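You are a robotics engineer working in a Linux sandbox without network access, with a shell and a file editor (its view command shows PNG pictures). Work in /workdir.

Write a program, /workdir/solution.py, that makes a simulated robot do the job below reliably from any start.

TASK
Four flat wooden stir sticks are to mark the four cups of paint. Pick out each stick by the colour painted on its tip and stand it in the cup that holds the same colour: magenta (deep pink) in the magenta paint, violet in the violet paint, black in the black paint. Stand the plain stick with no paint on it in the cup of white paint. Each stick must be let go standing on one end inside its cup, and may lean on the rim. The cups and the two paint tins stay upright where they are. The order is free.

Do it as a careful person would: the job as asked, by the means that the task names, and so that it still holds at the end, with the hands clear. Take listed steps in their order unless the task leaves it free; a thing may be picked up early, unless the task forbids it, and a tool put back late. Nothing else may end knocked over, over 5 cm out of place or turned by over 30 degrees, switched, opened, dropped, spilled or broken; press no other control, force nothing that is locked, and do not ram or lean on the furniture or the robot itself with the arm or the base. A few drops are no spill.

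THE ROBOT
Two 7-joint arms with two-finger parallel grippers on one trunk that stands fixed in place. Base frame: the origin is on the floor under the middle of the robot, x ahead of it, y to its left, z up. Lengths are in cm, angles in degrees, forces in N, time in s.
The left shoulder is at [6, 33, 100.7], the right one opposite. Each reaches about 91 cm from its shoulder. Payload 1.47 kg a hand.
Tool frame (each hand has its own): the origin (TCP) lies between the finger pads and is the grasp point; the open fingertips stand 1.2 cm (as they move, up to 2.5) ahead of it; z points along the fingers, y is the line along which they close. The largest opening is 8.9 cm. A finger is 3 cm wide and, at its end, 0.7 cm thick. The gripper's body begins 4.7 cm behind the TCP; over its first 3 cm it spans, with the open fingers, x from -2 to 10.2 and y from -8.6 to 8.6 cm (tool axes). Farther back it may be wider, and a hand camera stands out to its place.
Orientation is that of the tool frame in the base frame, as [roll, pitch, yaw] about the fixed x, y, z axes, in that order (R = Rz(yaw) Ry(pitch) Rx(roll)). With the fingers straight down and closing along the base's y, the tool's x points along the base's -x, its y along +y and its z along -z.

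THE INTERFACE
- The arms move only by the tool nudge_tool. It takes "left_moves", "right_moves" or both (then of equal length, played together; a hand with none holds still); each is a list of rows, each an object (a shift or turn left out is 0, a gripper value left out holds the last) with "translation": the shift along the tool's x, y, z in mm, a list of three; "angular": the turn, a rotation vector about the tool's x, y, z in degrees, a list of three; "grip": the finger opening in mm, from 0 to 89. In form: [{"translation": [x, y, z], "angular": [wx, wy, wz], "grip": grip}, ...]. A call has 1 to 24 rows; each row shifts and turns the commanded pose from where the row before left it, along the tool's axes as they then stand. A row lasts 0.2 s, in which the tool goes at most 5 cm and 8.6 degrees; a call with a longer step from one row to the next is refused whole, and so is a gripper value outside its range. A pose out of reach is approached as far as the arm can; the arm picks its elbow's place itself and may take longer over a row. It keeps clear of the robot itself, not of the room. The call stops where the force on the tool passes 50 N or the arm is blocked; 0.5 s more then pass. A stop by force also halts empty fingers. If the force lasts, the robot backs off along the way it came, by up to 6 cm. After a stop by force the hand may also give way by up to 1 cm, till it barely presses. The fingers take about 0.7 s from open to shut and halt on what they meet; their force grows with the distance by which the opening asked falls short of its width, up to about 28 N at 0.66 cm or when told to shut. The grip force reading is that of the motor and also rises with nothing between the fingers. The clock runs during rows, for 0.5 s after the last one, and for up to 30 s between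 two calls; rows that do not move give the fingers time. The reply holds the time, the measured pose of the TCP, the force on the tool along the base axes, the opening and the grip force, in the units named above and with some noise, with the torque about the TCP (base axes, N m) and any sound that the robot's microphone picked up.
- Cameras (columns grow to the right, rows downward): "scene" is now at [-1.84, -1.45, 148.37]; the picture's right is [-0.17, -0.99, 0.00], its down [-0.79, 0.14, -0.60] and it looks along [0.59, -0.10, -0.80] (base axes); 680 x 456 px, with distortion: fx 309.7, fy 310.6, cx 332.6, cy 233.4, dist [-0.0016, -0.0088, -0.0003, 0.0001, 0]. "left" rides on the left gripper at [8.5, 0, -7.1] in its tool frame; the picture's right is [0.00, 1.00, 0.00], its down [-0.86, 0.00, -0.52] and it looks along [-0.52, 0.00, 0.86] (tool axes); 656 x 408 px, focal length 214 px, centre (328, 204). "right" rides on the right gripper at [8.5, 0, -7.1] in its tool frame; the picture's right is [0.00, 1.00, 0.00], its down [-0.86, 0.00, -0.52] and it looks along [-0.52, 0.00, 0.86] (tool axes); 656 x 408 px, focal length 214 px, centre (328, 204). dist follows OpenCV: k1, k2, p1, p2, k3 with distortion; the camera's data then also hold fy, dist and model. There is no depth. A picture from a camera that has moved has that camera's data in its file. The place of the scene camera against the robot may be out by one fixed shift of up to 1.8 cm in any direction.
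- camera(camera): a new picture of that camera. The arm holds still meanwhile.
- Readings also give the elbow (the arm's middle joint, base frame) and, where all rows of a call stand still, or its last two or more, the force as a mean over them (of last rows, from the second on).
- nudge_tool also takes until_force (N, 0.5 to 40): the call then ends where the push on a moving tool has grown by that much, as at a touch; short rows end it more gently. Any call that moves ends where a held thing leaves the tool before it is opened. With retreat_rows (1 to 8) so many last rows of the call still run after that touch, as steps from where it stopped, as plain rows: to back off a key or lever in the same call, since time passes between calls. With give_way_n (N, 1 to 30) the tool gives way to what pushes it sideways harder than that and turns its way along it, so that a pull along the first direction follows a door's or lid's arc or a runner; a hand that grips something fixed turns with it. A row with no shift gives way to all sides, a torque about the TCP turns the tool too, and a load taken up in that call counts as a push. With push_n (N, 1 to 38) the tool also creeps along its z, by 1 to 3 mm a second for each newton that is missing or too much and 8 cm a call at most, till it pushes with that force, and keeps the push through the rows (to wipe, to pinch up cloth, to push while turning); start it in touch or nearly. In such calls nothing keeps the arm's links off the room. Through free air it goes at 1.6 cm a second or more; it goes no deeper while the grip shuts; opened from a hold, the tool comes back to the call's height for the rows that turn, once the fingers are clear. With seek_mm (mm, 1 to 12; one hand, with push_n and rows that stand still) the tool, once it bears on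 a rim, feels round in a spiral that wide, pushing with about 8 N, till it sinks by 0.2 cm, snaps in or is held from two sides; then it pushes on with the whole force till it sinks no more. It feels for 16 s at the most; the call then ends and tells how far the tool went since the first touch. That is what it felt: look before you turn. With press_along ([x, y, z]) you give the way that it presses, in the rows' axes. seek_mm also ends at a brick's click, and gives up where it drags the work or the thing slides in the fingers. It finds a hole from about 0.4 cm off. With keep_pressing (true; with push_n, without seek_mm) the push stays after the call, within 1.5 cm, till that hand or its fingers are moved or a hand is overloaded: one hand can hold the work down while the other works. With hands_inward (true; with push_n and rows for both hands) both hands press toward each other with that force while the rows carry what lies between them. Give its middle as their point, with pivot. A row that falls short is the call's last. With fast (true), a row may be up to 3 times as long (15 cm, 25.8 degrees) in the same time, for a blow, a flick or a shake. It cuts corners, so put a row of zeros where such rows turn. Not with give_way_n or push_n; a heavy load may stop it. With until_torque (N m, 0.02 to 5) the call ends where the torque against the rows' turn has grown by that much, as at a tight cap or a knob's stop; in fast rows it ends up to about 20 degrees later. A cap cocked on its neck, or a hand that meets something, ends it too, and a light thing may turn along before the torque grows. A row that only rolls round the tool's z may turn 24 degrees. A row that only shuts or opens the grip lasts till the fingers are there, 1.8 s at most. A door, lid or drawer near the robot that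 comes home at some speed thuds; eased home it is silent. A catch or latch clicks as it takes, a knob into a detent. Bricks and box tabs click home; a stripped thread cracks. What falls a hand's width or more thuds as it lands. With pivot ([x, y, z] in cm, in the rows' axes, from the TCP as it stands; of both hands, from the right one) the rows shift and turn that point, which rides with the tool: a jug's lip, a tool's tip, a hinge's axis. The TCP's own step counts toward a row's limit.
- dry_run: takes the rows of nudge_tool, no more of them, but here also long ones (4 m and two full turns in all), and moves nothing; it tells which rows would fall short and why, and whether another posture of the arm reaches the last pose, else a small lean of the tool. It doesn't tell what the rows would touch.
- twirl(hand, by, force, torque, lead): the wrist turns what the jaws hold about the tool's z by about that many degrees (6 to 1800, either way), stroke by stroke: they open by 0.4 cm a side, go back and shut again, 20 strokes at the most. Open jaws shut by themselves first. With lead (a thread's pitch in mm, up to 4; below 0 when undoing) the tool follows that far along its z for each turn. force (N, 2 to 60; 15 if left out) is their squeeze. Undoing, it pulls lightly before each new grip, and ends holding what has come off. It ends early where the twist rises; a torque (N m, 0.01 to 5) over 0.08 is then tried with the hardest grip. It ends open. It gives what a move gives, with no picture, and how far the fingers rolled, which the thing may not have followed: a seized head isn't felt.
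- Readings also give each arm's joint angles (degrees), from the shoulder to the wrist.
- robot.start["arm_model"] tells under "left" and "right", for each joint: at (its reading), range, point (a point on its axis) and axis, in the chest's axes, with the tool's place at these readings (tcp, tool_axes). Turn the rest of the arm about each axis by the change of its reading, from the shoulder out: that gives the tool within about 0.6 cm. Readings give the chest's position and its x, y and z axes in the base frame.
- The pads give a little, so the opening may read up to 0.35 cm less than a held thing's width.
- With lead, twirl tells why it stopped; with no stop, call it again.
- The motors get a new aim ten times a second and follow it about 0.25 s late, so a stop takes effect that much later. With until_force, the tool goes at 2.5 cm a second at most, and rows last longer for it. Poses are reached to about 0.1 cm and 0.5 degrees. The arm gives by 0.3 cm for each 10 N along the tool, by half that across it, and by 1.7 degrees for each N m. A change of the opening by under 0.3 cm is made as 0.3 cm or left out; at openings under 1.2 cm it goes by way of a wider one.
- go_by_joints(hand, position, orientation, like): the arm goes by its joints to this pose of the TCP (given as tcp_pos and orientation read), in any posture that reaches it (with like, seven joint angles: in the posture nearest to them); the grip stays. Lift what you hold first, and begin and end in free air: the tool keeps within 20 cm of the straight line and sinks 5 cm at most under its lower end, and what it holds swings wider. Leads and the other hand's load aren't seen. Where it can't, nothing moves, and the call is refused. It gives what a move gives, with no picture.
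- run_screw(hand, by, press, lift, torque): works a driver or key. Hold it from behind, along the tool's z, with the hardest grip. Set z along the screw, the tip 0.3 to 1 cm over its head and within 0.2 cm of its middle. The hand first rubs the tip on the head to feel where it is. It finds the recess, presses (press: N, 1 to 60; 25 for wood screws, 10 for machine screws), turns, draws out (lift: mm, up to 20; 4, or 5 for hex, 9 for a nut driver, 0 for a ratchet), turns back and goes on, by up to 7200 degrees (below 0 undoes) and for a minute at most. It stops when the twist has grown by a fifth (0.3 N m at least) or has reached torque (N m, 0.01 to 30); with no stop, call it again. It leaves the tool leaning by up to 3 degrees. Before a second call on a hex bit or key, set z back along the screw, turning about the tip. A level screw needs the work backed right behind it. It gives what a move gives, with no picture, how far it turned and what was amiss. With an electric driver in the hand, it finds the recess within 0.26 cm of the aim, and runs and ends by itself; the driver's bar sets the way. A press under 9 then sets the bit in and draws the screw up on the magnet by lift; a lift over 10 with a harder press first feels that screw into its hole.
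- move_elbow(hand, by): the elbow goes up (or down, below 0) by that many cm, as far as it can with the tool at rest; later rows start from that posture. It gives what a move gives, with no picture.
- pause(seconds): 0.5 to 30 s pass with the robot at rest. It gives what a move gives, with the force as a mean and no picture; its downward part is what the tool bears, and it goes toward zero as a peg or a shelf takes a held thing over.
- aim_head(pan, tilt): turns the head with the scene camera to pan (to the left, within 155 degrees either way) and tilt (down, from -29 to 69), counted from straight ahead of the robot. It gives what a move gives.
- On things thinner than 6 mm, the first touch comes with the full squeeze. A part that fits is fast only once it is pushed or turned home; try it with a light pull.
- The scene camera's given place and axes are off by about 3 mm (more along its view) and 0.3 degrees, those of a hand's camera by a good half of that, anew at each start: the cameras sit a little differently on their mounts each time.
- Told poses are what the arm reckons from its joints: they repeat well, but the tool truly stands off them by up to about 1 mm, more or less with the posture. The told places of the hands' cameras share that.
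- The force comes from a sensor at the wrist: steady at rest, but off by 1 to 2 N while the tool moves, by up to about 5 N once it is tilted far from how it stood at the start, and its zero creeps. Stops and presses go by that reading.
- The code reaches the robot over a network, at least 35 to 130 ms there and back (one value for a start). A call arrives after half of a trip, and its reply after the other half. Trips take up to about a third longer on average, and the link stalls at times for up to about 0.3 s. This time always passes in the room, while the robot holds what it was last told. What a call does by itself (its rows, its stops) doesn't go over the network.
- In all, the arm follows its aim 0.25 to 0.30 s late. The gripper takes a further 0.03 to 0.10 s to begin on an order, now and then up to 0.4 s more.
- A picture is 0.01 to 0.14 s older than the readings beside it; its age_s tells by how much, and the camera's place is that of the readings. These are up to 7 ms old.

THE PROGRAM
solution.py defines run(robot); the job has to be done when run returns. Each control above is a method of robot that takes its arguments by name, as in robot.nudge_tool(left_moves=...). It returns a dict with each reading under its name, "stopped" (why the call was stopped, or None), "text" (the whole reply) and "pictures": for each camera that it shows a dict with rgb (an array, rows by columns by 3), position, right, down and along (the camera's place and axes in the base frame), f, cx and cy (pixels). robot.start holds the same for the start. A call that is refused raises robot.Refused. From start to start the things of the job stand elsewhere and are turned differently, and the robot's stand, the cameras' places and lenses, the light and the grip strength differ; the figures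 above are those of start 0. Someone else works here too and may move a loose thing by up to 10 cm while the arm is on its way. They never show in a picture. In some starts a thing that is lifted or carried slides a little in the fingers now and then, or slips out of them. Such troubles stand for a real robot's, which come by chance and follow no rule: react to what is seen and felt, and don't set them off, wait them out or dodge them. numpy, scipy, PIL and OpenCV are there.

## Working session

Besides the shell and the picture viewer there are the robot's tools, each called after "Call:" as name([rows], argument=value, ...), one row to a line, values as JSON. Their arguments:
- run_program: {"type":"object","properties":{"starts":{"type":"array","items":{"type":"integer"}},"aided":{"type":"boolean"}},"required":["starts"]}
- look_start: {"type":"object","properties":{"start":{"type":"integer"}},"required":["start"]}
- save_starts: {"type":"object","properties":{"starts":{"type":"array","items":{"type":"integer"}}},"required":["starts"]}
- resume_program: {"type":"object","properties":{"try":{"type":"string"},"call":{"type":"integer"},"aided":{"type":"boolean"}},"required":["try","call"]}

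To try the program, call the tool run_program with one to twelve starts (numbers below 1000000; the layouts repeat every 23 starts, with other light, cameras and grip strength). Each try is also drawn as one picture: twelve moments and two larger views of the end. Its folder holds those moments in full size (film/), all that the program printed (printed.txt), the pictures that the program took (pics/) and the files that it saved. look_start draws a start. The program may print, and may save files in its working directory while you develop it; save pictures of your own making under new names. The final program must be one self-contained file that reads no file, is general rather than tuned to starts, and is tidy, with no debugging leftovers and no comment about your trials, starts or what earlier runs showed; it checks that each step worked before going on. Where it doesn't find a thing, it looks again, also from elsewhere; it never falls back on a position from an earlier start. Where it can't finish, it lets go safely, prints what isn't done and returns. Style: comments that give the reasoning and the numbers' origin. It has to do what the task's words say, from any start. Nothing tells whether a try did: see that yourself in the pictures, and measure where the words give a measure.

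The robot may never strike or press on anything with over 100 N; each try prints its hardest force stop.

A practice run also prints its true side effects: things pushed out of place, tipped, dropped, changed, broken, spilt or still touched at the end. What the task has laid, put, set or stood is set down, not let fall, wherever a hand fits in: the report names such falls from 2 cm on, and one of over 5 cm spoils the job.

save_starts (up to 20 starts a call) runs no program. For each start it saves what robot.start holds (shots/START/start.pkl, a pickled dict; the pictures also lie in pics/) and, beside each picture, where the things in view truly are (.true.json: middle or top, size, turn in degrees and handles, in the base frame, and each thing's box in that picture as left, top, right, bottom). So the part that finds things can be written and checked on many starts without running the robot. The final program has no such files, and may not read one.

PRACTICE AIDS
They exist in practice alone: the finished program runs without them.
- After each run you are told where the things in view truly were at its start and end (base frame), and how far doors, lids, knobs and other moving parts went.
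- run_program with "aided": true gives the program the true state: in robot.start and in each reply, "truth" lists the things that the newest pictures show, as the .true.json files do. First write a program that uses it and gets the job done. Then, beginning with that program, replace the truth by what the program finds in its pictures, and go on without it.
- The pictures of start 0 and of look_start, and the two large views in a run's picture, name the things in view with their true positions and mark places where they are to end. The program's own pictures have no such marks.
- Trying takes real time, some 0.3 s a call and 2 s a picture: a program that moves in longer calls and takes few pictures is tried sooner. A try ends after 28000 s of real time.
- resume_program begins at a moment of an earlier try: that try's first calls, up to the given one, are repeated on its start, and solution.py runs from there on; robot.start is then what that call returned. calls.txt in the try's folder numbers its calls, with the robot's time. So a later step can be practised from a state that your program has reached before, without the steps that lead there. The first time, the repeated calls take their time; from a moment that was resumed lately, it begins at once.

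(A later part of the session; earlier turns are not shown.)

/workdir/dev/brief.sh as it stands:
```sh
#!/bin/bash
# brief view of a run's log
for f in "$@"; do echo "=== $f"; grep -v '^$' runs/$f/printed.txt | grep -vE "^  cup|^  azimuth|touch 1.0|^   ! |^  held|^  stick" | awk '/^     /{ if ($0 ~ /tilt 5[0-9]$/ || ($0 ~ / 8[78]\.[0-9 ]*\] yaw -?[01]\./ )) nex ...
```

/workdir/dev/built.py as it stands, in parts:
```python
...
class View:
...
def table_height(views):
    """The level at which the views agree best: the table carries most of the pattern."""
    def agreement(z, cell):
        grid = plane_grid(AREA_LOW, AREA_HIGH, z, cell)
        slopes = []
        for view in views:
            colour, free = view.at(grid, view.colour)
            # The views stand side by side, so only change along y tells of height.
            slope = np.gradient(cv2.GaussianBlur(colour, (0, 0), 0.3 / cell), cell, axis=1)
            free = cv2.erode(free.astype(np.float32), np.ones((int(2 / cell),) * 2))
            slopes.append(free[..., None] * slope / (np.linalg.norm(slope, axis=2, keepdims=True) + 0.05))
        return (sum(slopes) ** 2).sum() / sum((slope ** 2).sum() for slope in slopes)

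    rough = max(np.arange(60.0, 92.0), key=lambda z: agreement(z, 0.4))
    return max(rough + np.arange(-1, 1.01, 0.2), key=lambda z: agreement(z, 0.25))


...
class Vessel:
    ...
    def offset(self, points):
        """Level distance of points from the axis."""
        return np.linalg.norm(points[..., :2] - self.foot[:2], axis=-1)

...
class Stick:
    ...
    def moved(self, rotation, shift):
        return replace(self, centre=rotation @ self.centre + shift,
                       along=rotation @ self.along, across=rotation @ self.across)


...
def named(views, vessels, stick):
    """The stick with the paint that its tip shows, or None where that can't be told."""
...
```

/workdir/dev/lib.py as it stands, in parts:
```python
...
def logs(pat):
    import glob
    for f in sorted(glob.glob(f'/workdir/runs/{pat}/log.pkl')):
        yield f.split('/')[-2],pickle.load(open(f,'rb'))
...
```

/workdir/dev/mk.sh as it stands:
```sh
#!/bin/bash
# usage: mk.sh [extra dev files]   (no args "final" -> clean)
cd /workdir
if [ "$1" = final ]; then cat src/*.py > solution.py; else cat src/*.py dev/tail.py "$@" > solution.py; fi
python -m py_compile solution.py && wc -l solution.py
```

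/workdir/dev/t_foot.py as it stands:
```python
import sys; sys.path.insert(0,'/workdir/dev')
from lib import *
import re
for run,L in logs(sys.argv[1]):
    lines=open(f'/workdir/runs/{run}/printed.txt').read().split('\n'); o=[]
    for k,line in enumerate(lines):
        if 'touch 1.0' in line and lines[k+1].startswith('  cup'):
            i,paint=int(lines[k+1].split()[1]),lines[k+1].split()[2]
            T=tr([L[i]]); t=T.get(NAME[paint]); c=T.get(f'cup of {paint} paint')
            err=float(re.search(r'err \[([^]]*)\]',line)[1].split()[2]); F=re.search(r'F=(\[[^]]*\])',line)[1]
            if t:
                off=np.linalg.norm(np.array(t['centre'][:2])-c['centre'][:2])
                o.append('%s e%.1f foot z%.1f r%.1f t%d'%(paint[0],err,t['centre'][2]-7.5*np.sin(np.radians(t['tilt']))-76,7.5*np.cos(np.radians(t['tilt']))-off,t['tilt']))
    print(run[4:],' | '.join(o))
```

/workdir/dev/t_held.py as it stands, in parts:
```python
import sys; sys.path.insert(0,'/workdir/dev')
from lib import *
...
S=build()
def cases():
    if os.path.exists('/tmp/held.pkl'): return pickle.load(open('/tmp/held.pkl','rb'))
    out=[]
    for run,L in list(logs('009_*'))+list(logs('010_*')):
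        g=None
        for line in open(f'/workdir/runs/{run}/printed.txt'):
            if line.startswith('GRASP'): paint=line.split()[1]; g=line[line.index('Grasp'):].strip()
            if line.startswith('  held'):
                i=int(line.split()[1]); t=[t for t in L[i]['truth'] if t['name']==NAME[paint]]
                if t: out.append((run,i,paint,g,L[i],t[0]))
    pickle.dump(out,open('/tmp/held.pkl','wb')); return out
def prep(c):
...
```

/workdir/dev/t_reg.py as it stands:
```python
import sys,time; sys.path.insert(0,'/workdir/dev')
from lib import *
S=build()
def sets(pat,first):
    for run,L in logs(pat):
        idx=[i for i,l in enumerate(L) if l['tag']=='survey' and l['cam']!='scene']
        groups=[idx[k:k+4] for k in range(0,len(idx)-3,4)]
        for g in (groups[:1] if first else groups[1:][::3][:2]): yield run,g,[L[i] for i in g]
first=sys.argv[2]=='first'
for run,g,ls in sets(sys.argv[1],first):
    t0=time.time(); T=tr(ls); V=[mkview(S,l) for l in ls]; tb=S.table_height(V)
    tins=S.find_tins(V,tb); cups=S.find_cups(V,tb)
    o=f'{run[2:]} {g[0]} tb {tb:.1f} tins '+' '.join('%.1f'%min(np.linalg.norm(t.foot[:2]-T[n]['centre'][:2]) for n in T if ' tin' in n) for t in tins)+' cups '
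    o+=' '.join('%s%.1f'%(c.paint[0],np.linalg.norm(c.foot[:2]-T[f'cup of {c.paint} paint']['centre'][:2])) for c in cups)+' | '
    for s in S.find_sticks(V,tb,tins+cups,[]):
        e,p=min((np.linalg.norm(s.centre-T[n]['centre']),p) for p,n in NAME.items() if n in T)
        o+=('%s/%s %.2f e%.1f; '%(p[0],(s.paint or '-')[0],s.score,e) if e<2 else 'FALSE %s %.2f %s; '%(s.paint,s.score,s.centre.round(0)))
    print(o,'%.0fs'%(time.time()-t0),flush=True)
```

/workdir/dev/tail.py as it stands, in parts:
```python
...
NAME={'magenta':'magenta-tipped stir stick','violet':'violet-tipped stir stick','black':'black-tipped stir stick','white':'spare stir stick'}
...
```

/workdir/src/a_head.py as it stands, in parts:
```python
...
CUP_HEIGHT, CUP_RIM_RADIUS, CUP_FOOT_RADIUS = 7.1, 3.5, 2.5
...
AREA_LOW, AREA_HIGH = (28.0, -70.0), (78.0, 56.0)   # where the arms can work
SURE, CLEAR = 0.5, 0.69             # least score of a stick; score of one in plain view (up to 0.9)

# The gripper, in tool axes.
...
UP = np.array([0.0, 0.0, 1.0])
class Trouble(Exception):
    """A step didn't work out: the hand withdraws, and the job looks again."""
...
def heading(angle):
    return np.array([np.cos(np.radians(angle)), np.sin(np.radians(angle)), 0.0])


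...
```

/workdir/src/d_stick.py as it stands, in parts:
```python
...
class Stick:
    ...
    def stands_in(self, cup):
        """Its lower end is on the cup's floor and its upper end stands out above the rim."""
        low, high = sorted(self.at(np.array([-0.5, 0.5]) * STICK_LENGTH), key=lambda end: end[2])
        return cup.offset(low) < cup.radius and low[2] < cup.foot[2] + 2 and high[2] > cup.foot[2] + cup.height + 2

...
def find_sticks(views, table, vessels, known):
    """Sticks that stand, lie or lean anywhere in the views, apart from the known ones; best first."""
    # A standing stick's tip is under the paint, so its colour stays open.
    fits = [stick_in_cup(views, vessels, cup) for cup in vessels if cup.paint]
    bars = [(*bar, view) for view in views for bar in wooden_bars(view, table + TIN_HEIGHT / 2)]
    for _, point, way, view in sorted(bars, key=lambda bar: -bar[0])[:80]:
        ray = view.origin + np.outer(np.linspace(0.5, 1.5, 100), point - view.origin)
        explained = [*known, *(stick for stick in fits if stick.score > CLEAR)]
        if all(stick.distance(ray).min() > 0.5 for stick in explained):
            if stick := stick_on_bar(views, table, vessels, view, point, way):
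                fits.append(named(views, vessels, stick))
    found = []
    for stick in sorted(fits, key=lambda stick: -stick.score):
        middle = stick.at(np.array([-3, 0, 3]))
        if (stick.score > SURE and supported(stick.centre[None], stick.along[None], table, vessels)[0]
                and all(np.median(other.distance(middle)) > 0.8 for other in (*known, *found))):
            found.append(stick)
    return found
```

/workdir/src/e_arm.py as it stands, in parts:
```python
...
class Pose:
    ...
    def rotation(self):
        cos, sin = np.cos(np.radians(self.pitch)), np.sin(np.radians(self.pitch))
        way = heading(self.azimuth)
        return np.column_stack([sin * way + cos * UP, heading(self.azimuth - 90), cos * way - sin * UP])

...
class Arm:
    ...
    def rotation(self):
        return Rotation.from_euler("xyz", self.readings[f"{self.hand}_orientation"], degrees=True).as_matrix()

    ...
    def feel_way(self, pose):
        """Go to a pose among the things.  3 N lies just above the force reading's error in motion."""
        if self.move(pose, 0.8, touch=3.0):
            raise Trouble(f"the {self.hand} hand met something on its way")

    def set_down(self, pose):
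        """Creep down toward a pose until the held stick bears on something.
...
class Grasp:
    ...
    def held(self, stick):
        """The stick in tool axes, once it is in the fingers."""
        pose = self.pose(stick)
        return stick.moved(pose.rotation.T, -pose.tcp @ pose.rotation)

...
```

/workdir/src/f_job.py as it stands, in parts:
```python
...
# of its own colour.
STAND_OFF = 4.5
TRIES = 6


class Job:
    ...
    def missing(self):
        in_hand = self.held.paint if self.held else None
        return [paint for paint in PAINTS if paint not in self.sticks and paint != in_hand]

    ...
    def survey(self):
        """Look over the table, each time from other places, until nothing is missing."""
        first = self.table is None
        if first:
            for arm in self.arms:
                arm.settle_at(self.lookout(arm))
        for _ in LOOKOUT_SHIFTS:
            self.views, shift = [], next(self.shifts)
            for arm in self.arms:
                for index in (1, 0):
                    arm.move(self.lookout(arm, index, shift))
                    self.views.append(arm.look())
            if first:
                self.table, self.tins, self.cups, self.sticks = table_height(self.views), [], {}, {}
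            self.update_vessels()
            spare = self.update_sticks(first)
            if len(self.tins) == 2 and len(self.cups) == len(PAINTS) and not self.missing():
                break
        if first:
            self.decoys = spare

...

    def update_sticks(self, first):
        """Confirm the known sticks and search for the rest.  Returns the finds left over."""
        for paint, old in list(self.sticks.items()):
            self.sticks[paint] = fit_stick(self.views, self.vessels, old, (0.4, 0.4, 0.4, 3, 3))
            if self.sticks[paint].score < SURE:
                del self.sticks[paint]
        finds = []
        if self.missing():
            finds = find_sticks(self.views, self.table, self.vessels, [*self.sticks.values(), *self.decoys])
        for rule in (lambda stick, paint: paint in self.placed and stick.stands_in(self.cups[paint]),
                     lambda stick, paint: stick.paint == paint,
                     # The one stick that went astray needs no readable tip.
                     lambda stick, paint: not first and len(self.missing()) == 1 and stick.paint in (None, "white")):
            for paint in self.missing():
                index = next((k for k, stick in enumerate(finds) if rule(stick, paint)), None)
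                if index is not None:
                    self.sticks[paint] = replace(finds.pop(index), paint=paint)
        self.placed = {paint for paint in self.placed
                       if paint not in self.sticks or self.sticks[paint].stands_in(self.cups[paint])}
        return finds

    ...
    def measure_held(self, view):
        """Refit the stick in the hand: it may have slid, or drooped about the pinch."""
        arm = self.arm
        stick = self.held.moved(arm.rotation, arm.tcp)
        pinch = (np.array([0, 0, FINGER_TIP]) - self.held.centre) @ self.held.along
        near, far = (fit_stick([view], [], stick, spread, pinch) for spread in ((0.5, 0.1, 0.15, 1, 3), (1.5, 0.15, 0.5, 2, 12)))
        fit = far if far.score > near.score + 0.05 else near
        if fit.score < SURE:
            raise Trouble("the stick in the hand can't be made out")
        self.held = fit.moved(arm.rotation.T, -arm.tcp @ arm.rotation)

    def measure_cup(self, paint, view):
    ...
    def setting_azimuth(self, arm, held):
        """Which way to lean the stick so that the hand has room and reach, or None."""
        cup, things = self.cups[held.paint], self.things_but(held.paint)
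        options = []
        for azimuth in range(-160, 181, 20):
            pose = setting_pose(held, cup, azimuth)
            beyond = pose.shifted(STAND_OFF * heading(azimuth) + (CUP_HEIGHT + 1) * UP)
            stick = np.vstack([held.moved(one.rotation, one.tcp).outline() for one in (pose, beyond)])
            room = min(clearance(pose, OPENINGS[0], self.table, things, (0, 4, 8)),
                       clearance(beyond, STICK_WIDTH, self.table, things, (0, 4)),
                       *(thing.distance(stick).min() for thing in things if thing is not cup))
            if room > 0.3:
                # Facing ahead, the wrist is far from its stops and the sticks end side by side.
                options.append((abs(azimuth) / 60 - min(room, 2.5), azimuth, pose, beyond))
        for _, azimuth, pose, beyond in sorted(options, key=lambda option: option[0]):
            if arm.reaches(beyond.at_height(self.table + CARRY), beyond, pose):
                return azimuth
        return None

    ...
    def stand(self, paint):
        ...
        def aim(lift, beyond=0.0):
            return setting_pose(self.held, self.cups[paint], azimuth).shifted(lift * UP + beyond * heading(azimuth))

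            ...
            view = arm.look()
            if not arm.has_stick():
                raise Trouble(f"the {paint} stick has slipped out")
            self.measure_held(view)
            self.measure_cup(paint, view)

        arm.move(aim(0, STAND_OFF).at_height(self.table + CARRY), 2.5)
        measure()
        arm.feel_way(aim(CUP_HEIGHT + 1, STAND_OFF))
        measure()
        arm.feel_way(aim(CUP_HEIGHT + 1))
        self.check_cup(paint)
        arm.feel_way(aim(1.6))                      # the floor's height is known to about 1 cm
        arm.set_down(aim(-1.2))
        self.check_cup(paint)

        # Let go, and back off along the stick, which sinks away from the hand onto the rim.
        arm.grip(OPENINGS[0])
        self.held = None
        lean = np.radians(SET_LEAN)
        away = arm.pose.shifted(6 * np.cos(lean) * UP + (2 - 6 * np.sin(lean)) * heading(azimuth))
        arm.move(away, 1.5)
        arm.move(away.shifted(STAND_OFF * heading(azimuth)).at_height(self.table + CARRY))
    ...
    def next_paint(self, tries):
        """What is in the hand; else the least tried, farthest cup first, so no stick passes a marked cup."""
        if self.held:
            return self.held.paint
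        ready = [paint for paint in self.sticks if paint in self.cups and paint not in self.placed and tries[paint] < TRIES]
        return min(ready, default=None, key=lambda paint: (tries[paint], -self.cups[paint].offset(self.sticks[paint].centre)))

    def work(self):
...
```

```bash
cd /workdir && cat > dev/t_heldcol.py <<'EOF'
import sys; sys.path.insert(0,'/workdir/dev')
from t_held import *
from collections import Counter
import glob
C=Counter(); moved=[]
for pat in ('009_*','010_*','014_*','015_*'):
  for run,L in logs(pat):
    first={}
    for l in L:
        for t in l['truth'] or []:
            if 'stick' in t['name']: continue
            c=np.array(t['centre']); f=first.setdefault(t['name'],c)
            if np.linalg.norm(c-f)>1.0: moved.append((run,t['name'],tuple(f),tuple(c))); first[t['name']]=c
    g=None;n=0
    for line in open(f'/workdir/runs/{run}/printed.txt'):
        if line.startswith('GRASP'): paint=line.split()[1]; g=line[line.index('Grasp'):].strip()
        if line.startswith('  held'):
            i=int(line.split()[1]); t=[t for t in L[i]['truth'] if t['name']==NAME[paint]]
            if not t: continue
            J,v,R,tcp,tip,down=prep((run,i,paint,g,L[i],t[0]))
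            J.held=S.replace(J.held,paint=paint)
            try: J.measure_held(v)
            except S.Trouble: print('TROUBLE',run,i); continue
            p=S.named([v],[],J.held.moved(R,tcp)).paint
            C[paint,p]+=1
            if p not in (None,paint): print(run,i,paint,p,g)
print(C); print(moved)
EOF
python dev/t_heldcol.py
```

```text
015_start71 76 black magenta Grasp(end=-1, slant=46, inset=1.8, deep=True, opening=3.3)
015_start71 93 black magenta Grasp(end=-1, slant=46, inset=1.8, deep=True, opening=3.3)
015_start71 94 black magenta Grasp(end=-1, slant=46, inset=1.8, deep=True, opening=3.3)
015_start71 112 black magenta Grasp(end=-1, slant=46, inset=1.8, deep=True, opening=3.3)
015_start71 129 black magenta Grasp(end=-1, slant=46, inset=1.8, deep=True, opening=3.3)
015_start71 130 black magenta Grasp(end=-1, slant=46, inset=1.8, deep=True, opening=3.3)
Counter({('violet', 'violet'): 89, ('magenta', 'magenta'): 80, ('black', 'black'): 78, ('white', 'white'): 62, ('black', 'magenta'): 6, ('violet', None): 1})
[('010_start4', 'cup of violet paint', (np.float64(45.2), np.float64(-17.3), np.float64(79.6)), (np.float64(44.1), np.float64(-17.1), np.float64(79.6)))]
```

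```bash
cd /workdir && python - <<'EOF'
def sub(f,a,b):
    s=open(f).read(); assert s.count(a)==1,(f,a,s.count(a)); open(f,'w').write(s.replace(a,b))
A,D,E,F='src/a_head.py','src/d_stick.py','src/e_arm.py','src/f_job.py'
sub(A,'''SURE, CLEAR = 0.5, 0.69             # least score of a stick; score of one in plain view (up to 0.9)
''','''# A stick in plain view scores CLEAR or more (up to 0.9), and a partly hidden one LIKELY.
# Clutter can reach 0.5, so a new find has to do better than a stick that is only confirmed.
LIKELY, NEW_FIND, CLEAR = 0.5, 0.56, 0.69
''')
sub(D,'if (stick.score > SURE and supported','if (stick.score > NEW_FIND and supported')
s=open(F).read().replace('SURE','LIKELY'); open(F,'w').write(s)
sub(F,'''        for rule in (lambda stick, paint: paint in self.placed and stick.stands_in(self.cups[paint]),
                     lambda stick, paint: stick.paint == paint,
                     # The one stick that went astray needs no readable tip.
                     lambda stick, paint: not first and len(self.missing()) == 1 and stick.paint in (None, "white")):
''','''        for rule in (lambda stick, paint: paint in self.placed and stick.stands_in(self.cups[paint]),
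                     lambda stick, paint: stick.paint == paint,
                     # The only stick astray may have its tip out of sight; it is read once in the hand.
                     lambda stick, paint: len(self.missing()) == 1 and stick.score > CLEAR):
''')
sub(F,'def update_sticks(self, first):','def update_sticks(self):')
sub(F,'self.update_sticks(first)','self.update_sticks()')
sub(F,'''        """Refit the stick in the hand: it may have slid, or drooped about the pinch."""''',
'''        """Refit the stick in the hand, which may have slid or drooped, and read its tip from close by."""''')
sub(F,'''        self.held = fit.moved(arm.rotation.T, -arm.tcp @ arm.rotation)
''','''        paint = named([view], [], fit).paint or stick.paint
        self.held = replace(fit, paint=paint).moved(arm.rotation.T, -arm.tcp @ arm.rotation)
        if paint != stick.paint:
            self.sticks.pop(paint, None)
            self.placed.discard(paint)
            raise Trouble(f"the stick in the hand is the one for the {paint} paint")
''')
sub(F,'''        """What is in the hand; else the least tried, farthest cup first, so no stick passes a marked cup."""
''','''        """The stick in the hand, else the one farthest from its cup, so that none passes a marked cup.

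        One that gave trouble has a second try at once, before a neighbour can hem it in.  After
        that it waits for the others, which may be what is in its way.
        """
''')
sub(F,'''key=lambda paint: (tries[paint], -self.cups[paint].offset(self.sticks[paint].centre)))''',
'''key=lambda paint: (
            tries[paint] // 2, -tries[paint], -self.cups[paint].offset(self.sticks[paint].centre)))''')
EOF
python dev/t_foot.py '015*'; grep -h "touch 1.0" runs/015_start7[24]/printed.txt | awk '{print $1,$2,$7,$9,$10,$11,$12}' | head -24
```

```text
start69 v e0.4 foot z0.5 r1.7 t56 | b e0.2 foot z0.5 r2.1 t54 | w e0.7 foot z0.5 r1.9 t57
start70 b e0.6 foot z0.4 r1.7 t58 | v e0.6 foot z0.4 r-6.7 t123 | w e0.6 foot z0.4 r1.7 t57
start71 v e1.3 foot z0.5 r1.6 t57 | m e0.9 foot z0.5 r1.7 t57 | b e1.6 foot z-6.6 r-26.3 t90
start72 b e1.3 foot z0.4 r1.1 t60 | w e0.7 foot z0.5 r1.7 t57
start73 b e1.5 foot z0.5 r1.6 t59 | w e1.2 foot z0.5 r1.6 t57
start74 v e0.8 foot z0.5 r1.7 t55 | w e1.1 foot z0.4 r1.7 t57 | m e1.3 foot z0.4 r-6.3 t122
t=405.2 left 1.0->True [49.21 2.81 91.75] err
t=413.1 left 1.0->True [49.16 2.81 90.79] err
t=416.5 left 1.0->True [49.19 2.81 90.77] err
t=470.3 right 1.0->True [ 52.89 -25.95 90.12]
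t=473.5 right 1.0->True [ 52.99 -25.96 90.12]
t=327.1 right 1.0->True [ 39.85 -23.95 88.95]
t=330.9 right 1.0->True [ 39.92 -24. 88.79]
t=381.0 right 1.0->True [ 37.81 -39.58 90.21]
t=384.4 right 1.0->True [ 37.79 -39.55 90.2
t=450.1 left 1.0->True [43.73 1.16 89.14] err
t=453.6 left 1.0->True [43.71 1.15 89.14] err
```

```bash
cd /workdir && python - <<'EOF'
import re,glob,numpy as np
D=[];T=[];SC=[]
for f in sorted(glob.glob('runs/01[045]*/printed.txt')):
    L=open(f).read().split('\n'); tb=float(re.search(r'table ([\d.]+)',L[0])[1])
    z=[float(re.search(r'c \[([^]]*)\]',l)[1].split()[2]) for l in L[1:5]]
    SC+=[float(re.search(r'sc ([\d.]+)',l)[1]) for l in L[1:5]]
    T.append(tb); D+= [tb+11.9-k for k in z]
print(np.round(T,1),np.mean(T)); D=np.array(D); print(D.mean(),D.std(),D.min(),D.max(),min(SC))
EOF
```

```text
[75.8 76.  76.6 76.4 76.2 76.2 76.4 76.4 76.2 76.2 76.2 75.8 76.4 76.
 76.4 76.2 76.  76.  76.4 75.6 77.  75.6 76.4 76.2 76.8 76.4 75.8 76.4
 76.2 76. ] 76.20666666666666
0.2705000000000074 0.20810193816172629 -0.21999999999999886 0.7500000000000142 0.63
```

```bash
cd /workdir && for f in runs/01[45]*/printed.txt; do head -5 $f | awk -v f=$f '$2=="sc" && $3<0.77 {print f, $0}' | cut -c1-150; done
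python - <<'EOF'
def sub(f,a,b,n=1):
    s=open(f).read(); assert s.count(a)==n,(f,a,s.count(a)); open(f,'w').write(s.replace(a,b))
B,F='src/b_view.py','src/f_job.py'
sub(B,'''    return max(rough + np.arange(-1, 1.01, 0.2), key=lambda z: agreement(z, 0.25))
''','''    fine = max(rough + np.arange(-1, 1.01, 0.2), key=lambda z: agreement(z, 0.25))
    return fine - 0.25                  # this reads that much higher than the sticks and tins imply
''')
sub(F,'''STAND_OFF = 4.5
''','''STAND_OFF = 4.5
# Heights found from the lookouts may be 1.1 cm off, and the held stick's foot by 0.5 cm more.
DOUBT = 1.6
''')
sub(F,'(CUP_HEIGHT + 1) * UP','(CUP_HEIGHT + DOUBT) * UP')
sub(F,'aim(CUP_HEIGHT + 1,','aim(CUP_HEIGHT + DOUBT,')
sub(F,'aim(CUP_HEIGHT + 1))','aim(CUP_HEIGHT + DOUBT))')
sub(F,'''        arm.feel_way(aim(1.6))                      # the floor's height is known to about 1 cm
        arm.set_down(aim(-1.2))
''','''        arm.feel_way(aim(DOUBT))
        arm.set_down(aim(-DOUBT))
''')
EOF
```

```text
runs/014_start54/printed.txt      magenta sc 0.70 c [56.79 26.91 88.24] yaw 0.1 rise -2.4  ERR [0.09 0.01 0.34] true yaw 0.0 tilt 0
runs/015_start70/printed.txt      violet sc 0.73 c [ 54.38 -36.92  87.97] yaw -1.0 rise -1.1  ERR [-0.32  0.08  0.07] true yaw 0.0 tilt 0
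runs/015_start72/printed.txt      violet sc 0.69 c [ 64.24 -35.46  87.85] yaw -0.5 rise -2.2  ERR [-0.06  0.04 -0.05] true yaw 0.0 tilt 0Traceback (most recent call last):
  File "<stdin>", line 4, in <module>
  File "<stdin>", line 2, in sub
AssertionError: ('src/b_view.py', '    return max(rough + np.arange(-1, 1.01, 0.2), key=lambda z: agreement(z, 0.25))\n', 0)
```

```bash
cd /workdir && grep -ln "def table_height" src/*; for f in runs/010*/printed.txt; do head -5 $f | awk -v f=$f '$2=="sc" && $3<0.7 {print f, $0}' | cut -c1-150; done
python - <<'EOF'
def sub(f,a,b,n=1):
    s=open(f).read(); assert s.count(a)==n,(f,a,s.count(a)); open(f,'w').write(s.replace(a,b))
B,F='src/c_round.py','src/f_job.py'
sub(B,'''    return max(rough + np.arange(-1, 1.01, 0.2), key=lambda z: agreement(z, 0.25))
''','''    fine = max(rough + np.arange(-1, 1.01, 0.2), key=lambda z: agreement(z, 0.25))
    return fine - 0.25                  # flat things that lie on the table raise the result
''')
sub(F,'''STAND_OFF = 4.5
''','''STAND_OFF = 4.5
# Heights found from the lookouts may be 1.1 cm off, and the held stick's foot by 0.5 cm more.
DOUBT = 1.6
''')
sub(F,'(CUP_HEIGHT + 1) * UP','(CUP_HEIGHT + DOUBT) * UP')
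sub(F,'aim(CUP_HEIGHT + 1,','aim(CUP_HEIGHT + DOUBT,')
sub(F,'aim(CUP_HEIGHT + 1))','aim(CUP_HEIGHT + DOUBT))')
sub(F,'''        arm.feel_way(aim(1.6))                      # the floor's height is known to about 1 cm
        arm.set_down(aim(-1.2))
''','''        arm.feel_way(aim(DOUBT))
        arm.set_down(aim(-DOUBT))
''')
EOF
(python dev/t_reg.py '014*' first > /tmp/r1.txt 2>&1 &  python dev/t_reg.py '01[05]*' first > /tmp/r2.txt 2>&1; wait); sleep 5; cat /tmp/r1.txt /tmp/r2.txt | cut -c1-220
```

```text
src/c_round.py
runs/010_start2/printed.txt      white sc 0.63 c [ 50.   -34.58  88.06] yaw 0.4 rise -0.7  ERR [ 0.1  -0.08  0.16] true yaw 0.0 tilt 0
4_start46 0 tb 76.2 tins 0.1 0.2 cups w0.1 v0.1 b0.1 m0.1 | m/m 0.88 e0.2; b/b 0.83 e0.2; w/w 0.82 e0.2; v/v 0.82 e0.3;  9s
4_start47 0 tb 75.8 tins 0.3 0.1 cups w0.2 m0.3 v0.0 b0.4 | m/m 0.88 e0.4; b/b 0.82 e0.4; v/v 0.80 e0.3; w/w 0.78 e0.1;  10s
4_start48 0 tb 76.2 tins 0.2 0.2 cups w0.2 m0.3 b0.2 v0.2 | m/m 0.87 e0.2; b/b 0.84 e0.2; v/v 0.84 e0.4; w/w 0.82 e0.4; FALSE None 0.61 [ 79. -44.  76.];  11s
4_start49 0 tb 76.0 tins 0.3 0.2 cups w0.1 m0.2 v0.3 b0.2 | v/v 0.89 e0.2; w/w 0.88 e0.1; m/m 0.88 e0.2; b/b 0.85 e0.2;  9s
4_start50 0 tb 75.8 tins 0.2 0.2 cups w0.2 m0.0 v0.3 b0.1 | v/v 0.83 e0.3; b/b 0.82 e0.4; m/m 0.81 e0.4; w/w 0.78 e0.3; FALSE None 0.67 [ 79. -49.  76.];  11s
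4_start51 0 tb 75.8 tins 0.2 0.4 cups w0.2 m0.2 v0.2 b0.1 | m/m 0.90 e0.2; b/b 0.85 e0.1; v/v 0.83 e0.2; w/w 0.81 e0.2; FALSE None 0.58 [ 74. -54.  76.];  11s
4_start52 0 tb 76.2 tins 0.6 0.2 cups w0.1 m0.2 b0.2 v0.1 | m/m 0.85 e0.4; v/v 0.84 e0.2; b/b 0.82 e0.4; w/w 0.82 e0.2;  11s
4_start53 0 tb 75.3 tins 0.1 0.7 cups w0.1 b0.2 m0.1 v0.1 | b/b 0.82 e0.6; v/v 0.80 e0.8; w/w 0.79 e0.8; m/m 0.77 e0.7;  13s
4_start54 0 tb 76.8 tins 0.2 0.0 cups b0.3 v0.1 m0.2 w0.1 | v/v 0.87 e0.5; w/w 0.86 e0.6; b/b 0.81 e0.6; m/m 0.71 e0.3;  12s
4_start55 0 tb 75.3 tins 0.7 0.1 cups m0.2 w0.5 b0.1 v0.4 | m/m 0.86 e0.5; v/v 0.86 e0.4; b/b 0.84 e0.6; w/w 0.82 e0.5;  11s
4_start56 0 tb 76.2 tins 0.4 0.4 cups w0.2 m0.4 v0.2 b0.4 | v/v 0.87 e0.4; m/m 0.87 e0.4; w/w 0.85 e0.3; b/b 0.84 e0.3;  9s
4_start57 0 tb 76.0 tins 0.3 0.2 cups w0.1 v0.3 m0.2 b0.3 | v/v 0.84 e0.2; m/m 0.83 e0.2; b/b 0.83 e0.2; w/w 0.82 e0.2;  14s
0_start1 0 tb 75.5 tins 0.7 0.4 cups w0.4 m0.1 v0.3 b0.3 | m/m 0.88 e0.4; b/b 0.84 e0.4; v/v 0.81 e0.6; w/w 0.79 e0.4; FALSE None 0.58 [ 79. -44.  76.];  11s
0_start10 0 tb 75.8 tins 0.3 0.2 cups w0.2 m0.1 b0.1 v0.2 | v/v 0.88 e0.4; w/w 0.86 e0.5; m/m 0.85 e0.3; b/b 0.83 e0.4;  9s
0_start11 0 tb 76.3 tins 0.2 0.2 cups m0.3 w0.1 b0.3 v0.0 | m/m 0.88 e0.3; b/b 0.85 e0.3; v/v 0.84 e0.2; w/w 0.83 e0.2; FALSE None 0.61 [ 79. -49.  77.];  10s
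0_start2 0 tb 76.0 tins 0.2 0.1 cups w0.1 b0.2 m0.0 v0.3 | m/m 0.86 e0.2; b/b 0.84 e0.2; v/v 0.84 e0.2; w/w 0.81 e0.3; FALSE None 0.62 [ 79. -44.  76.];  12s
0_start25 0 tb 76.0 tins 0.1 0.6 cups w0.2 m0.0 b0.3 v0.2 | m/m 0.88 e0.3; b/b 0.84 e0.3; v/v 0.82 e0.4; w/w 0.77 e0.3;  12s
0_start3 0 tb 76.0 tins 0.3 0.3 cups w0.3 v0.4 b0.1 m0.0 | m/m 0.89 e0.3; v/v 0.87 e0.3; w/w 0.87 e0.4; b/b 0.86 e0.3;  10s
0_start4 0 tb 76.2 tins 0.2 0.0 cups w0.3 m0.2 b0.3 v0.2 | m/m 0.87 e0.2; b/b 0.84 e0.2; v/v 0.82 e0.5; w/w 0.80 e0.3; FALSE None 0.61 [ 79. -49.  76.];  13s
0_start5 0 tb 76.2 tins 0.4 0.4 cups w0.3 m0.2 b0.1 v0.2 | m/m 0.88 e0.2; v/v 0.83 e0.5; b/b 0.82 e0.2; w/w 0.80 e0.6;  11s
0_start6 0 tb 76.0 tins 0.4 0.2 cups w0.1 m0.0 v0.2 b0.2 | v/v 0.84 e0.2; m/m 0.84 e0.1; b/b 0.82 e0.1; w/w 0.80 e0.2;  12s
0_start7 0 tb 76.0 tins 0.3 0.1 cups w0.1 b0.2 m0.2 v0.1 | m/m 0.89 e0.3; b/b 0.85 e0.3; v/v 0.81 e0.2; w/w 0.78 e0.2;  12s
0_start8 0 tb 76.0 tins 0.2 0.0 cups w0.1 v0.1 b0.2 m0.2 | m/m 0.86 e0.3; v/v 0.84 e0.3; b/b 0.84 e0.2; w/w 0.78 e0.3; FALSE None 0.59 [ 79. -44.  76.];  11s
0_start9 0 tb 75.5 tins 0.7 0.2 cups m0.2 w0.3 b0.2 v0.3 | m/m 0.86 e0.6; v/v 0.84 e0.5; b/b 0.83 e0.6; w/w 0.82 e0.4;  10s
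5_start69 0 tb 76.5 tins 0.2 0.1 cups w0.1 b0.1 v0.3 m0.1 | v/v 0.84 e0.3; m/m 0.83 e0.4; w/w 0.83 e0.2; b/b 0.79 e0.4;  9s
5_start70 0 tb 76.2 tins 0.5 0.5 cups m0.5 v0.3 w0.5 b0.4 | m/m 0.87 e0.4; w/w 0.80 e0.4; b/b 0.79 e0.3; v/v 0.73 e0.4;  12s
5_start71 0 tb 75.5 tins 0.2 0.1 cups w0.2 b0.2 m0.3 v0.2 | m/m 0.87 e0.6; v/v 0.84 e0.5; b/b 0.84 e0.6; w/w 0.80 e0.5; FALSE None 0.56 [ 78. -44.  76.];  10s
5_start72 0 tb 76.2 tins 0.0 0.2 cups w0.1 v0.3 m0.3 b0.1 | m/m 0.87 e0.4; w/w 0.84 e0.1; b/b 0.83 e0.3; v/v 0.70 e0.1;  10s
5_start73 0 tb 76.0 tins 0.6 0.3 cups w0.3 m0.2 b0.2 v0.4 | w/w 0.90 e0.3; v/v 0.89 e0.3; m/m 0.86 e0.3; b/b 0.84 e0.2;  11s
5_start74 0 tb 75.8 tins 0.2 0.0 cups w0.3 m0.3 b0.2 v0.4 | m/m 0.87 e0.1; b/b 0.82 e0.2; v/v 0.82 e0.2; w/w 0.78 e0.1;  10s
```

```bash
cd /workdir && python - <<'EOF'
def sub(f,a,b,n=1):
    s=open(f).read(); assert s.count(a)==n,(f,a,s.count(a)); open(f,'w').write(s.replace(a,b))
F='src/f_job.py'
sub(F,'def update_sticks(self):','def update_sticks(self, first):')
sub(F,'self.update_sticks()','self.update_sticks(first)')
sub(F,'lambda stick, paint: len(self.missing()) == 1 and stick.score > CLEAR','lambda stick, paint: not first and len(self.missing()) == 1 and stick.score > CLEAR')
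EOF
cat > dev/belief.py <<'EOF'


# ---- experiment: corrupt the beliefs once per paint, just before its pick
_pick=Job.pick
_done=set()
def _pick2(self,paint):
    if paint not in _done:
        _done.add(paint)
        rng=np.random.default_rng(int(abs(self.cups[paint].foot[1])*1000))
        d=rng.uniform(1.5,10)*heading(rng.uniform(0,360))
        kind=len(_done)
        if kind==1:
            other={'magenta':'black','black':'magenta','violet':'white','white':'violet'}[paint]
            a,b=self.sticks[paint],self.sticks[other]
            self.sticks[paint],self.sticks[other]=replace(b,paint=paint),replace(a,paint=other)
            print('FAULT swapped',paint,other)
        elif kind==2:
            self.sticks[paint]=self.sticks[paint].moved(np.eye(3),d*0.6); print('FAULT stick',paint,d*0.6)
        else:
            self.cups[paint]=replace(self.cups[paint],foot=self.cups[paint].foot+d); print('FAULT cup',paint,d)
    _pick(self,paint)
Job.pick=_pick2
EOF
dev/mk.sh dev/belief.py
```

```text
1117 solution.py
```

Call:
run_program(starts=[75,76,77,78], aided=true)

```text
start 75: the program ran to its end; ended at 323 s after 204 calls; force stops 0; side effects: none; picture: runs/016_start75/film.png
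truly, at the start (base frame, cm): magenta-tipped stir stick middle [56.7, 25.1, 87.9], turned 0.0 degrees; cup of magenta paint middle [52.4, 6.0, 79.6], turned 11.0 degrees; violet-tipped stir stick middle [54.7, -46.9, 87.9], turned 0.0 degrees; cup of violet paint middle [50.4, -18.1, 79.6], turned -158.0 degrees; black-tipped stir stick middle [57.0, 21.1, 87.9], turned 0.0 degrees; cup of black paint middle [48.2, -8.0, 79.6], turned 3.0 degrees; spare stir stick middle [55.0, -50.9, 87.9], turned 0.0 degrees; cup of white paint middle [51.1, -28.9, 79.6], turned -97.0 degrees; wood stain tin middle [55.0, -48.4, 81.9], turned -90.0 degrees
truly, at the end (base frame, cm): magenta-tipped stir stick middle [50.0, 5.9, 82.4], turned -2.0 degrees; cup of magenta paint middle [52.4, 6.0, 79.6], turned 11.0 degrees; violet-tipped stir stick middle [48.0, -18.0, 82.4], turned 1.0 degrees; cup of violet paint middle [50.4, -18.1, 79.6], turned -158.0 degrees; black-tipped stir stick middle [45.8, -8.1, 82.4], turned 0.0 degrees; cup of black paint middle [48.2, -8.0, 79.6], turned 3.0 degrees; spare stir stick middle [48.6, -28.9, 82.4], turned 1.0 degrees; cup of white paint middle [51.1, -28.9, 79.6], turned -97.0 degrees; wood stain tin middle [55.0, -48.4, 81.9], turned -90.0 degrees; primer tin middle [57.0, 23.6, 81.9], turned -90.0 degrees; spirit level middle [68.5, -56.0, 78.6], turned -90.0 degrees
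truly, parts that move: paint tray turns from 0 (shut) to 360 (open) degrees: 0 at the start, 0 to 0 on the way, 0 at the end; dial turns from 0 (shut) to 355 (open) degrees: 0 at the start, 0 to 0 on the way, 0 at the end

start 76: the program ran to its end; ended at 592 s after 304 calls; force stops 0; side effects: stick on the floor; picture: runs/016_start76/film.png
truly, at the start (base frame, cm): magenta-tipped stir stick middle [51.7, 23.4, 87.9], turned 0.0 degrees; cup of magenta paint middle [41.0, 8.5, 79.6], turned -64.0 degrees; violet-tipped stir stick middle [49.7, -48.6, 87.9], turned 0.0 degrees; cup of violet paint middle [46.3, -25.3, 79.6], turned -177.0 degrees; black-tipped stir stick middle [52.0, 19.4, 87.9], turned 0.0 degrees; cup of black paint middle [44.5, -5.2, 79.6], turned 66.0 degrees; spare stir stick middle [50.0, -52.6, 87.9], turned 0.0 degrees; cup of white paint middle [49.9, -35.7, 79.6], turned -98.0 degrees; primer tin middle [52.0, 21.9, 81.9], turned -90.0 degrees; wood stain tin middle [50.0, -50.1, 81.9], turned -90.0 degrees
truly, at the end (base frame, cm): magenta-tipped stir stick middle [38.6, 8.4, 82.4], turned -2.0 degrees; cup of magenta paint middle [41.0, 8.5, 79.6], turned -64.0 degrees; violet-tipped stir stick middle [43.9, -25.1, 82.4], turned -3.0 degrees; cup of violet paint middle [46.3, -25.3, 79.6], turned -177.0 degrees; black-tipped stir stick middle [7.7, 26.4, 0.1], turned 9.0 degrees; cup of black paint middle [44.5, -5.2, 79.6], turned 66.0 degrees; spare stir stick middle [47.5, -35.7, 82.4], turned 0.0 degrees; cup of white paint middle [49.9, -35.7, 79.6], turned -98.0 degrees; wood stain tin middle [50.0, -50.1, 81.9], turned -90.0 degrees; primer tin middle [52.0, 21.9, 81.9], turned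 -90.0 degrees; new canvas middle [71.5, -32.0, 78.0], turned -87.0 degrees
truly, parts that move: paint tray turns from 0 (shut) to 360 (open) degrees: 0 at the start, 0 to 0 on the way, 0 at the end; dial turns from 0 (shut) to 355 (open) degrees: 0 at the start, 0 to 0 on the way, 0 at the end; paint scale tare button slides from 0 (shut) to 2 (open) mm: -0 at the start, -0 to -0 on the way, -0 at the end

start 77: the program ran to its end; ended at 329 s after 209 calls; force stops 0; side effects: none; picture: runs/016_start77/film.png
truly, at the start (base frame, cm): magenta-tipped stir stick middle [56.7, 26.9, 87.9], turned 0.0 degrees; cup of magenta paint middle [44.2, 13.8, 79.6], turned -136.0 degrees; violet-tipped stir stick middle [54.7, -45.1, 87.9], turned 0.0 degrees; cup of violet paint middle [45.9, -17.1, 79.6], turned 109.0 degrees; black-tipped stir stick middle [57.0, 22.9, 87.9], turned 0.0 degrees; cup of black paint middle [46.6, 0.4, 79.6], turned 143.0 degrees; spare stir stick middle [55.0, -49.1, 87.9], turned 0.0 degrees; cup of white paint middle [46.3, -34.8, 79.6], turned 101.0 degrees; primer tin middle [57.0, 25.4, 81.9], turned -90.0 degrees; wood stain tin middle [55.0, -46.6, 81.9], turned -90.0 degrees
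truly, at the end (base frame, cm): magenta-tipped stir stick middle [41.8, 13.7, 82.4], turned 2.0 degrees; cup of magenta paint middle [44.2, 13.8, 79.6], turned -136.0 degrees; violet-tipped stir stick middle [43.5, -17.0, 82.4], turned 0.0 degrees; cup of violet paint middle [45.9, -17.1, 79.6], turned 109.0 degrees; black-tipped stir stick middle [44.1, 0.4, 82.4], turned -1.0 degrees; cup of black paint middle [46.6, 0.4, 79.6], turned 143.0 degrees; spare stir stick middle [43.8, -35.0, 82.5], turned 2.0 degrees; cup of white paint middle [46.3, -34.8, 79.6], turned 101.0 degrees; wood stain tin middle [55.0, -46.6, 81.9], turned -90.0 degrees; primer tin middle [57.0, 25.4, 81.9], turned -90.0 degrees; spirit level middle [68.5, -51.0, 78.6], turned -90.0 degrees; sponge middle [81.0, -41.0, 77.6]; flat brush middle [79.0, -58.0, 76.8], turned -90.0 degrees; medium pump middle [85.1, -76.0, 93.9], slid to -0.0 (shut 0.0, open 1.3)
truly, parts that move: medium pump slides from 0 (shut) to 13 (open) mm: -0 at the start, -0 to -0 on the way, -0 at the end; paint tray turns from 0 (shut) to 360 (open) degrees: 0 at the start, 0 to 0 on the way, 0 at the end; dial turns from 0 (shut) to 355 (open) degrees: 0 at the start, 0 to 0 on the way, 0 at the end

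start 78: the program ran to its end; ended at 302 s after 189 calls; force stops 0; side effects: none; picture: runs/016_start78/film.png
truly, at the start (base frame, cm): magenta-tipped stir stick middle [61.7, 22.6, 87.9], turned 0.0 degrees; cup of magenta paint middle [54.6, 6.0, 79.6], turned 4.0 degrees; violet-tipped stir stick middle [59.7, -49.4, 87.9], turned 0.0 degrees; cup of violet paint middle [49.2, -21.0, 79.6], turned -34.0 degrees; black-tipped stir stick middle [62.0, 18.6, 87.9], turned 0.0 degrees; cup of black paint middle [56.7, -5.2, 79.6], turned -162.0 degrees; spare stir stick middle [60.0, -53.4, 87.9], turned 0.0 degrees; cup of white paint middle [49.8, -39.5, 79.6], turned 77.0 degrees; primer tin middle [62.0, 21.1, 81.9], turned -90.0 degrees; wood stain tin middle [60.0, -50.9, 81.9], turned -90.0 degrees
truly, at the end (base frame, cm): magenta-tipped stir stick middle [52.2, 6.0, 82.4], turned -1.0 degrees; cup of magenta paint middle [54.6, 6.0, 79.6], turned 4.0 degrees; violet-tipped stir stick middle [46.8, -21.1, 82.4], turned 2.0 degrees; cup of violet paint middle [49.2, -21.0, 79.6], turned -34.0 degrees; black-tipped stir stick middle [55.5, -7.4, 82.4], turned 60.0 degrees; cup of black paint middle [56.7, -5.2, 79.6], turned -162.0 degrees; spare stir stick middle [47.4, -39.4, 82.4], turned 0.0 degrees; cup of white paint middle [49.8, -39.5, 79.6], turned 77.0 degrees; primer tin middle [62.0, 21.1, 81.9], turned -90.0 degrees; wood stain tin middle [60.0, -50.9, 81.9], turned -90.0 degrees; new canvas middle [81.5, -32.0, 78.0], turned -87.0 degrees; spirit level middle [73.5, -61.0, 78.6], turned -90.0 degrees; sponge middle [86.0, -51.0, 77.6]
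truly, parts that move: paint tray turns from 0 (shut) to 360 (open) degrees: 0 at the start, 0 to 0 on the way, 0 at the end
```

```bash
cd /workdir && for s in 75 76 77 78; do dev/brief.sh 016_start$s | grep -E "===|FAULT|GRASP|Looking|STOOD|Not done|All four|While|Trace|Error" | cut -c1-100 | sed -E 's/^(STOOD [0-9]+ [a-z]+ sc [0-9.]+).*/\1/'; done
```

```text
=== 016_start75
FAULT swapped black magenta
GRASP black left -1, 46, 1.8, True, 3.3)
Looking again: the stick in the hand is the one for the magenta paint.
STOOD 16 magenta sc 0.79
GRASP black left -1, 46, 1.8, True, 3.3)
STOOD 24 black sc 0.79
FAULT stick violet [-3.48 -1.67  0.  ]
GRASP violet right -1, 46, 1.8, True, 3.3)
Looking again: the violet stick is not where it was.
GRASP violet right -1, 46, 1.8, True, 3.3)
STOOD 37 violet sc 0.77
FAULT cup white [ 0.32 -7.37  0.  ]
GRASP white right 1, 46, 1.8, True, 3.3)
Looking again: the cup of white paint is not where it was.
STOOD 50 white sc 0.77
All four sticks stand in their cups.
=== 016_start76
FAULT swapped black magenta
GRASP black left -1, 46, 1.8, True, 3.3)
Looking again: the stick in the hand is the one for the magenta paint.
STOOD 16 magenta sc 0.77
GRASP black left -1, 46, 1.8, True, 3.3)
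Looking again: the stick in the hand can't be made out.
Looking again: stopped in row 3 (left hand): the held thing left the tool; the commanded pose is now
FAULT stick violet [-2.63 -3.33  0.  ]
GRASP violet right -1, 46, 1.8, True, 3.3)
Looking again: the violet stick is not where it was.
GRASP violet right -1, 46, 1.8, True, 3.3)
STOOD 64 violet sc 0.75
FAULT cup white [ 0.06 -2.67  0.  ]
GRASP white right 1, 46, 1.8, True, 3.3)
Looking again: the cup of white paint is not where it was.
STOOD 89 white sc 0.76
Not done: no stick was seen to stand in the black paint.
=== 016_start77
FAULT swapped violet white
GRASP violet right 1, 46, 1.8, True, 3.3)
Looking again: the violet stick is not where it was.
GRASP violet right -1, 46, 1.8, True, 3.3)
STOOD 16 violet sc 0.77
FAULT stick black [-1.46 -1.24  0.  ]
GRASP black left -1, 46, 1.8, True, 3.3)
STOOD 24 black sc 0.79
FAULT cup magenta [-6.69 -3.08  0.  ]
GRASP magenta left -1, 46, 1.8, True, 3.3)
Looking again: the cup of magenta paint is not where it was.
STOOD 37 magenta sc 0.78
FAULT cup white [4.51 7.11 0.  ]
GRASP white right 1, 46, 1.8, True, 3.3)
Looking again: the cup of white paint is not where it was.
STOOD 54 white sc 0.78
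All four sticks stand in their cups.
=== 016_start78
FAULT swapped violet white
GRASP violet right 1, 46, 1.8, True, 3.3)
Looking again: the violet stick is not where it was.
GRASP violet right -1, 46, 1.8, True, 3.3)
STOOD 16 violet sc 0.76
FAULT stick black [-0.73  0.93  0.  ]
GRASP black left -1, 50, 2.0, False, 3.3)
STOOD 24 black sc 0.75
FAULT cup magenta [-2.96 -8.42  0.  ]
GRASP magenta left -1, 46, 1.8, True, 3.3)
Looking again: the cup of magenta paint is not where it was.
STOOD 37 magenta sc 0.77
FAULT cup white [-0.86 -1.68  0.  ]
GRASP white right -1, 46, 1.8, True, 3.3)
STOOD 45 white sc 0.77
All four sticks stand in their cups.
```

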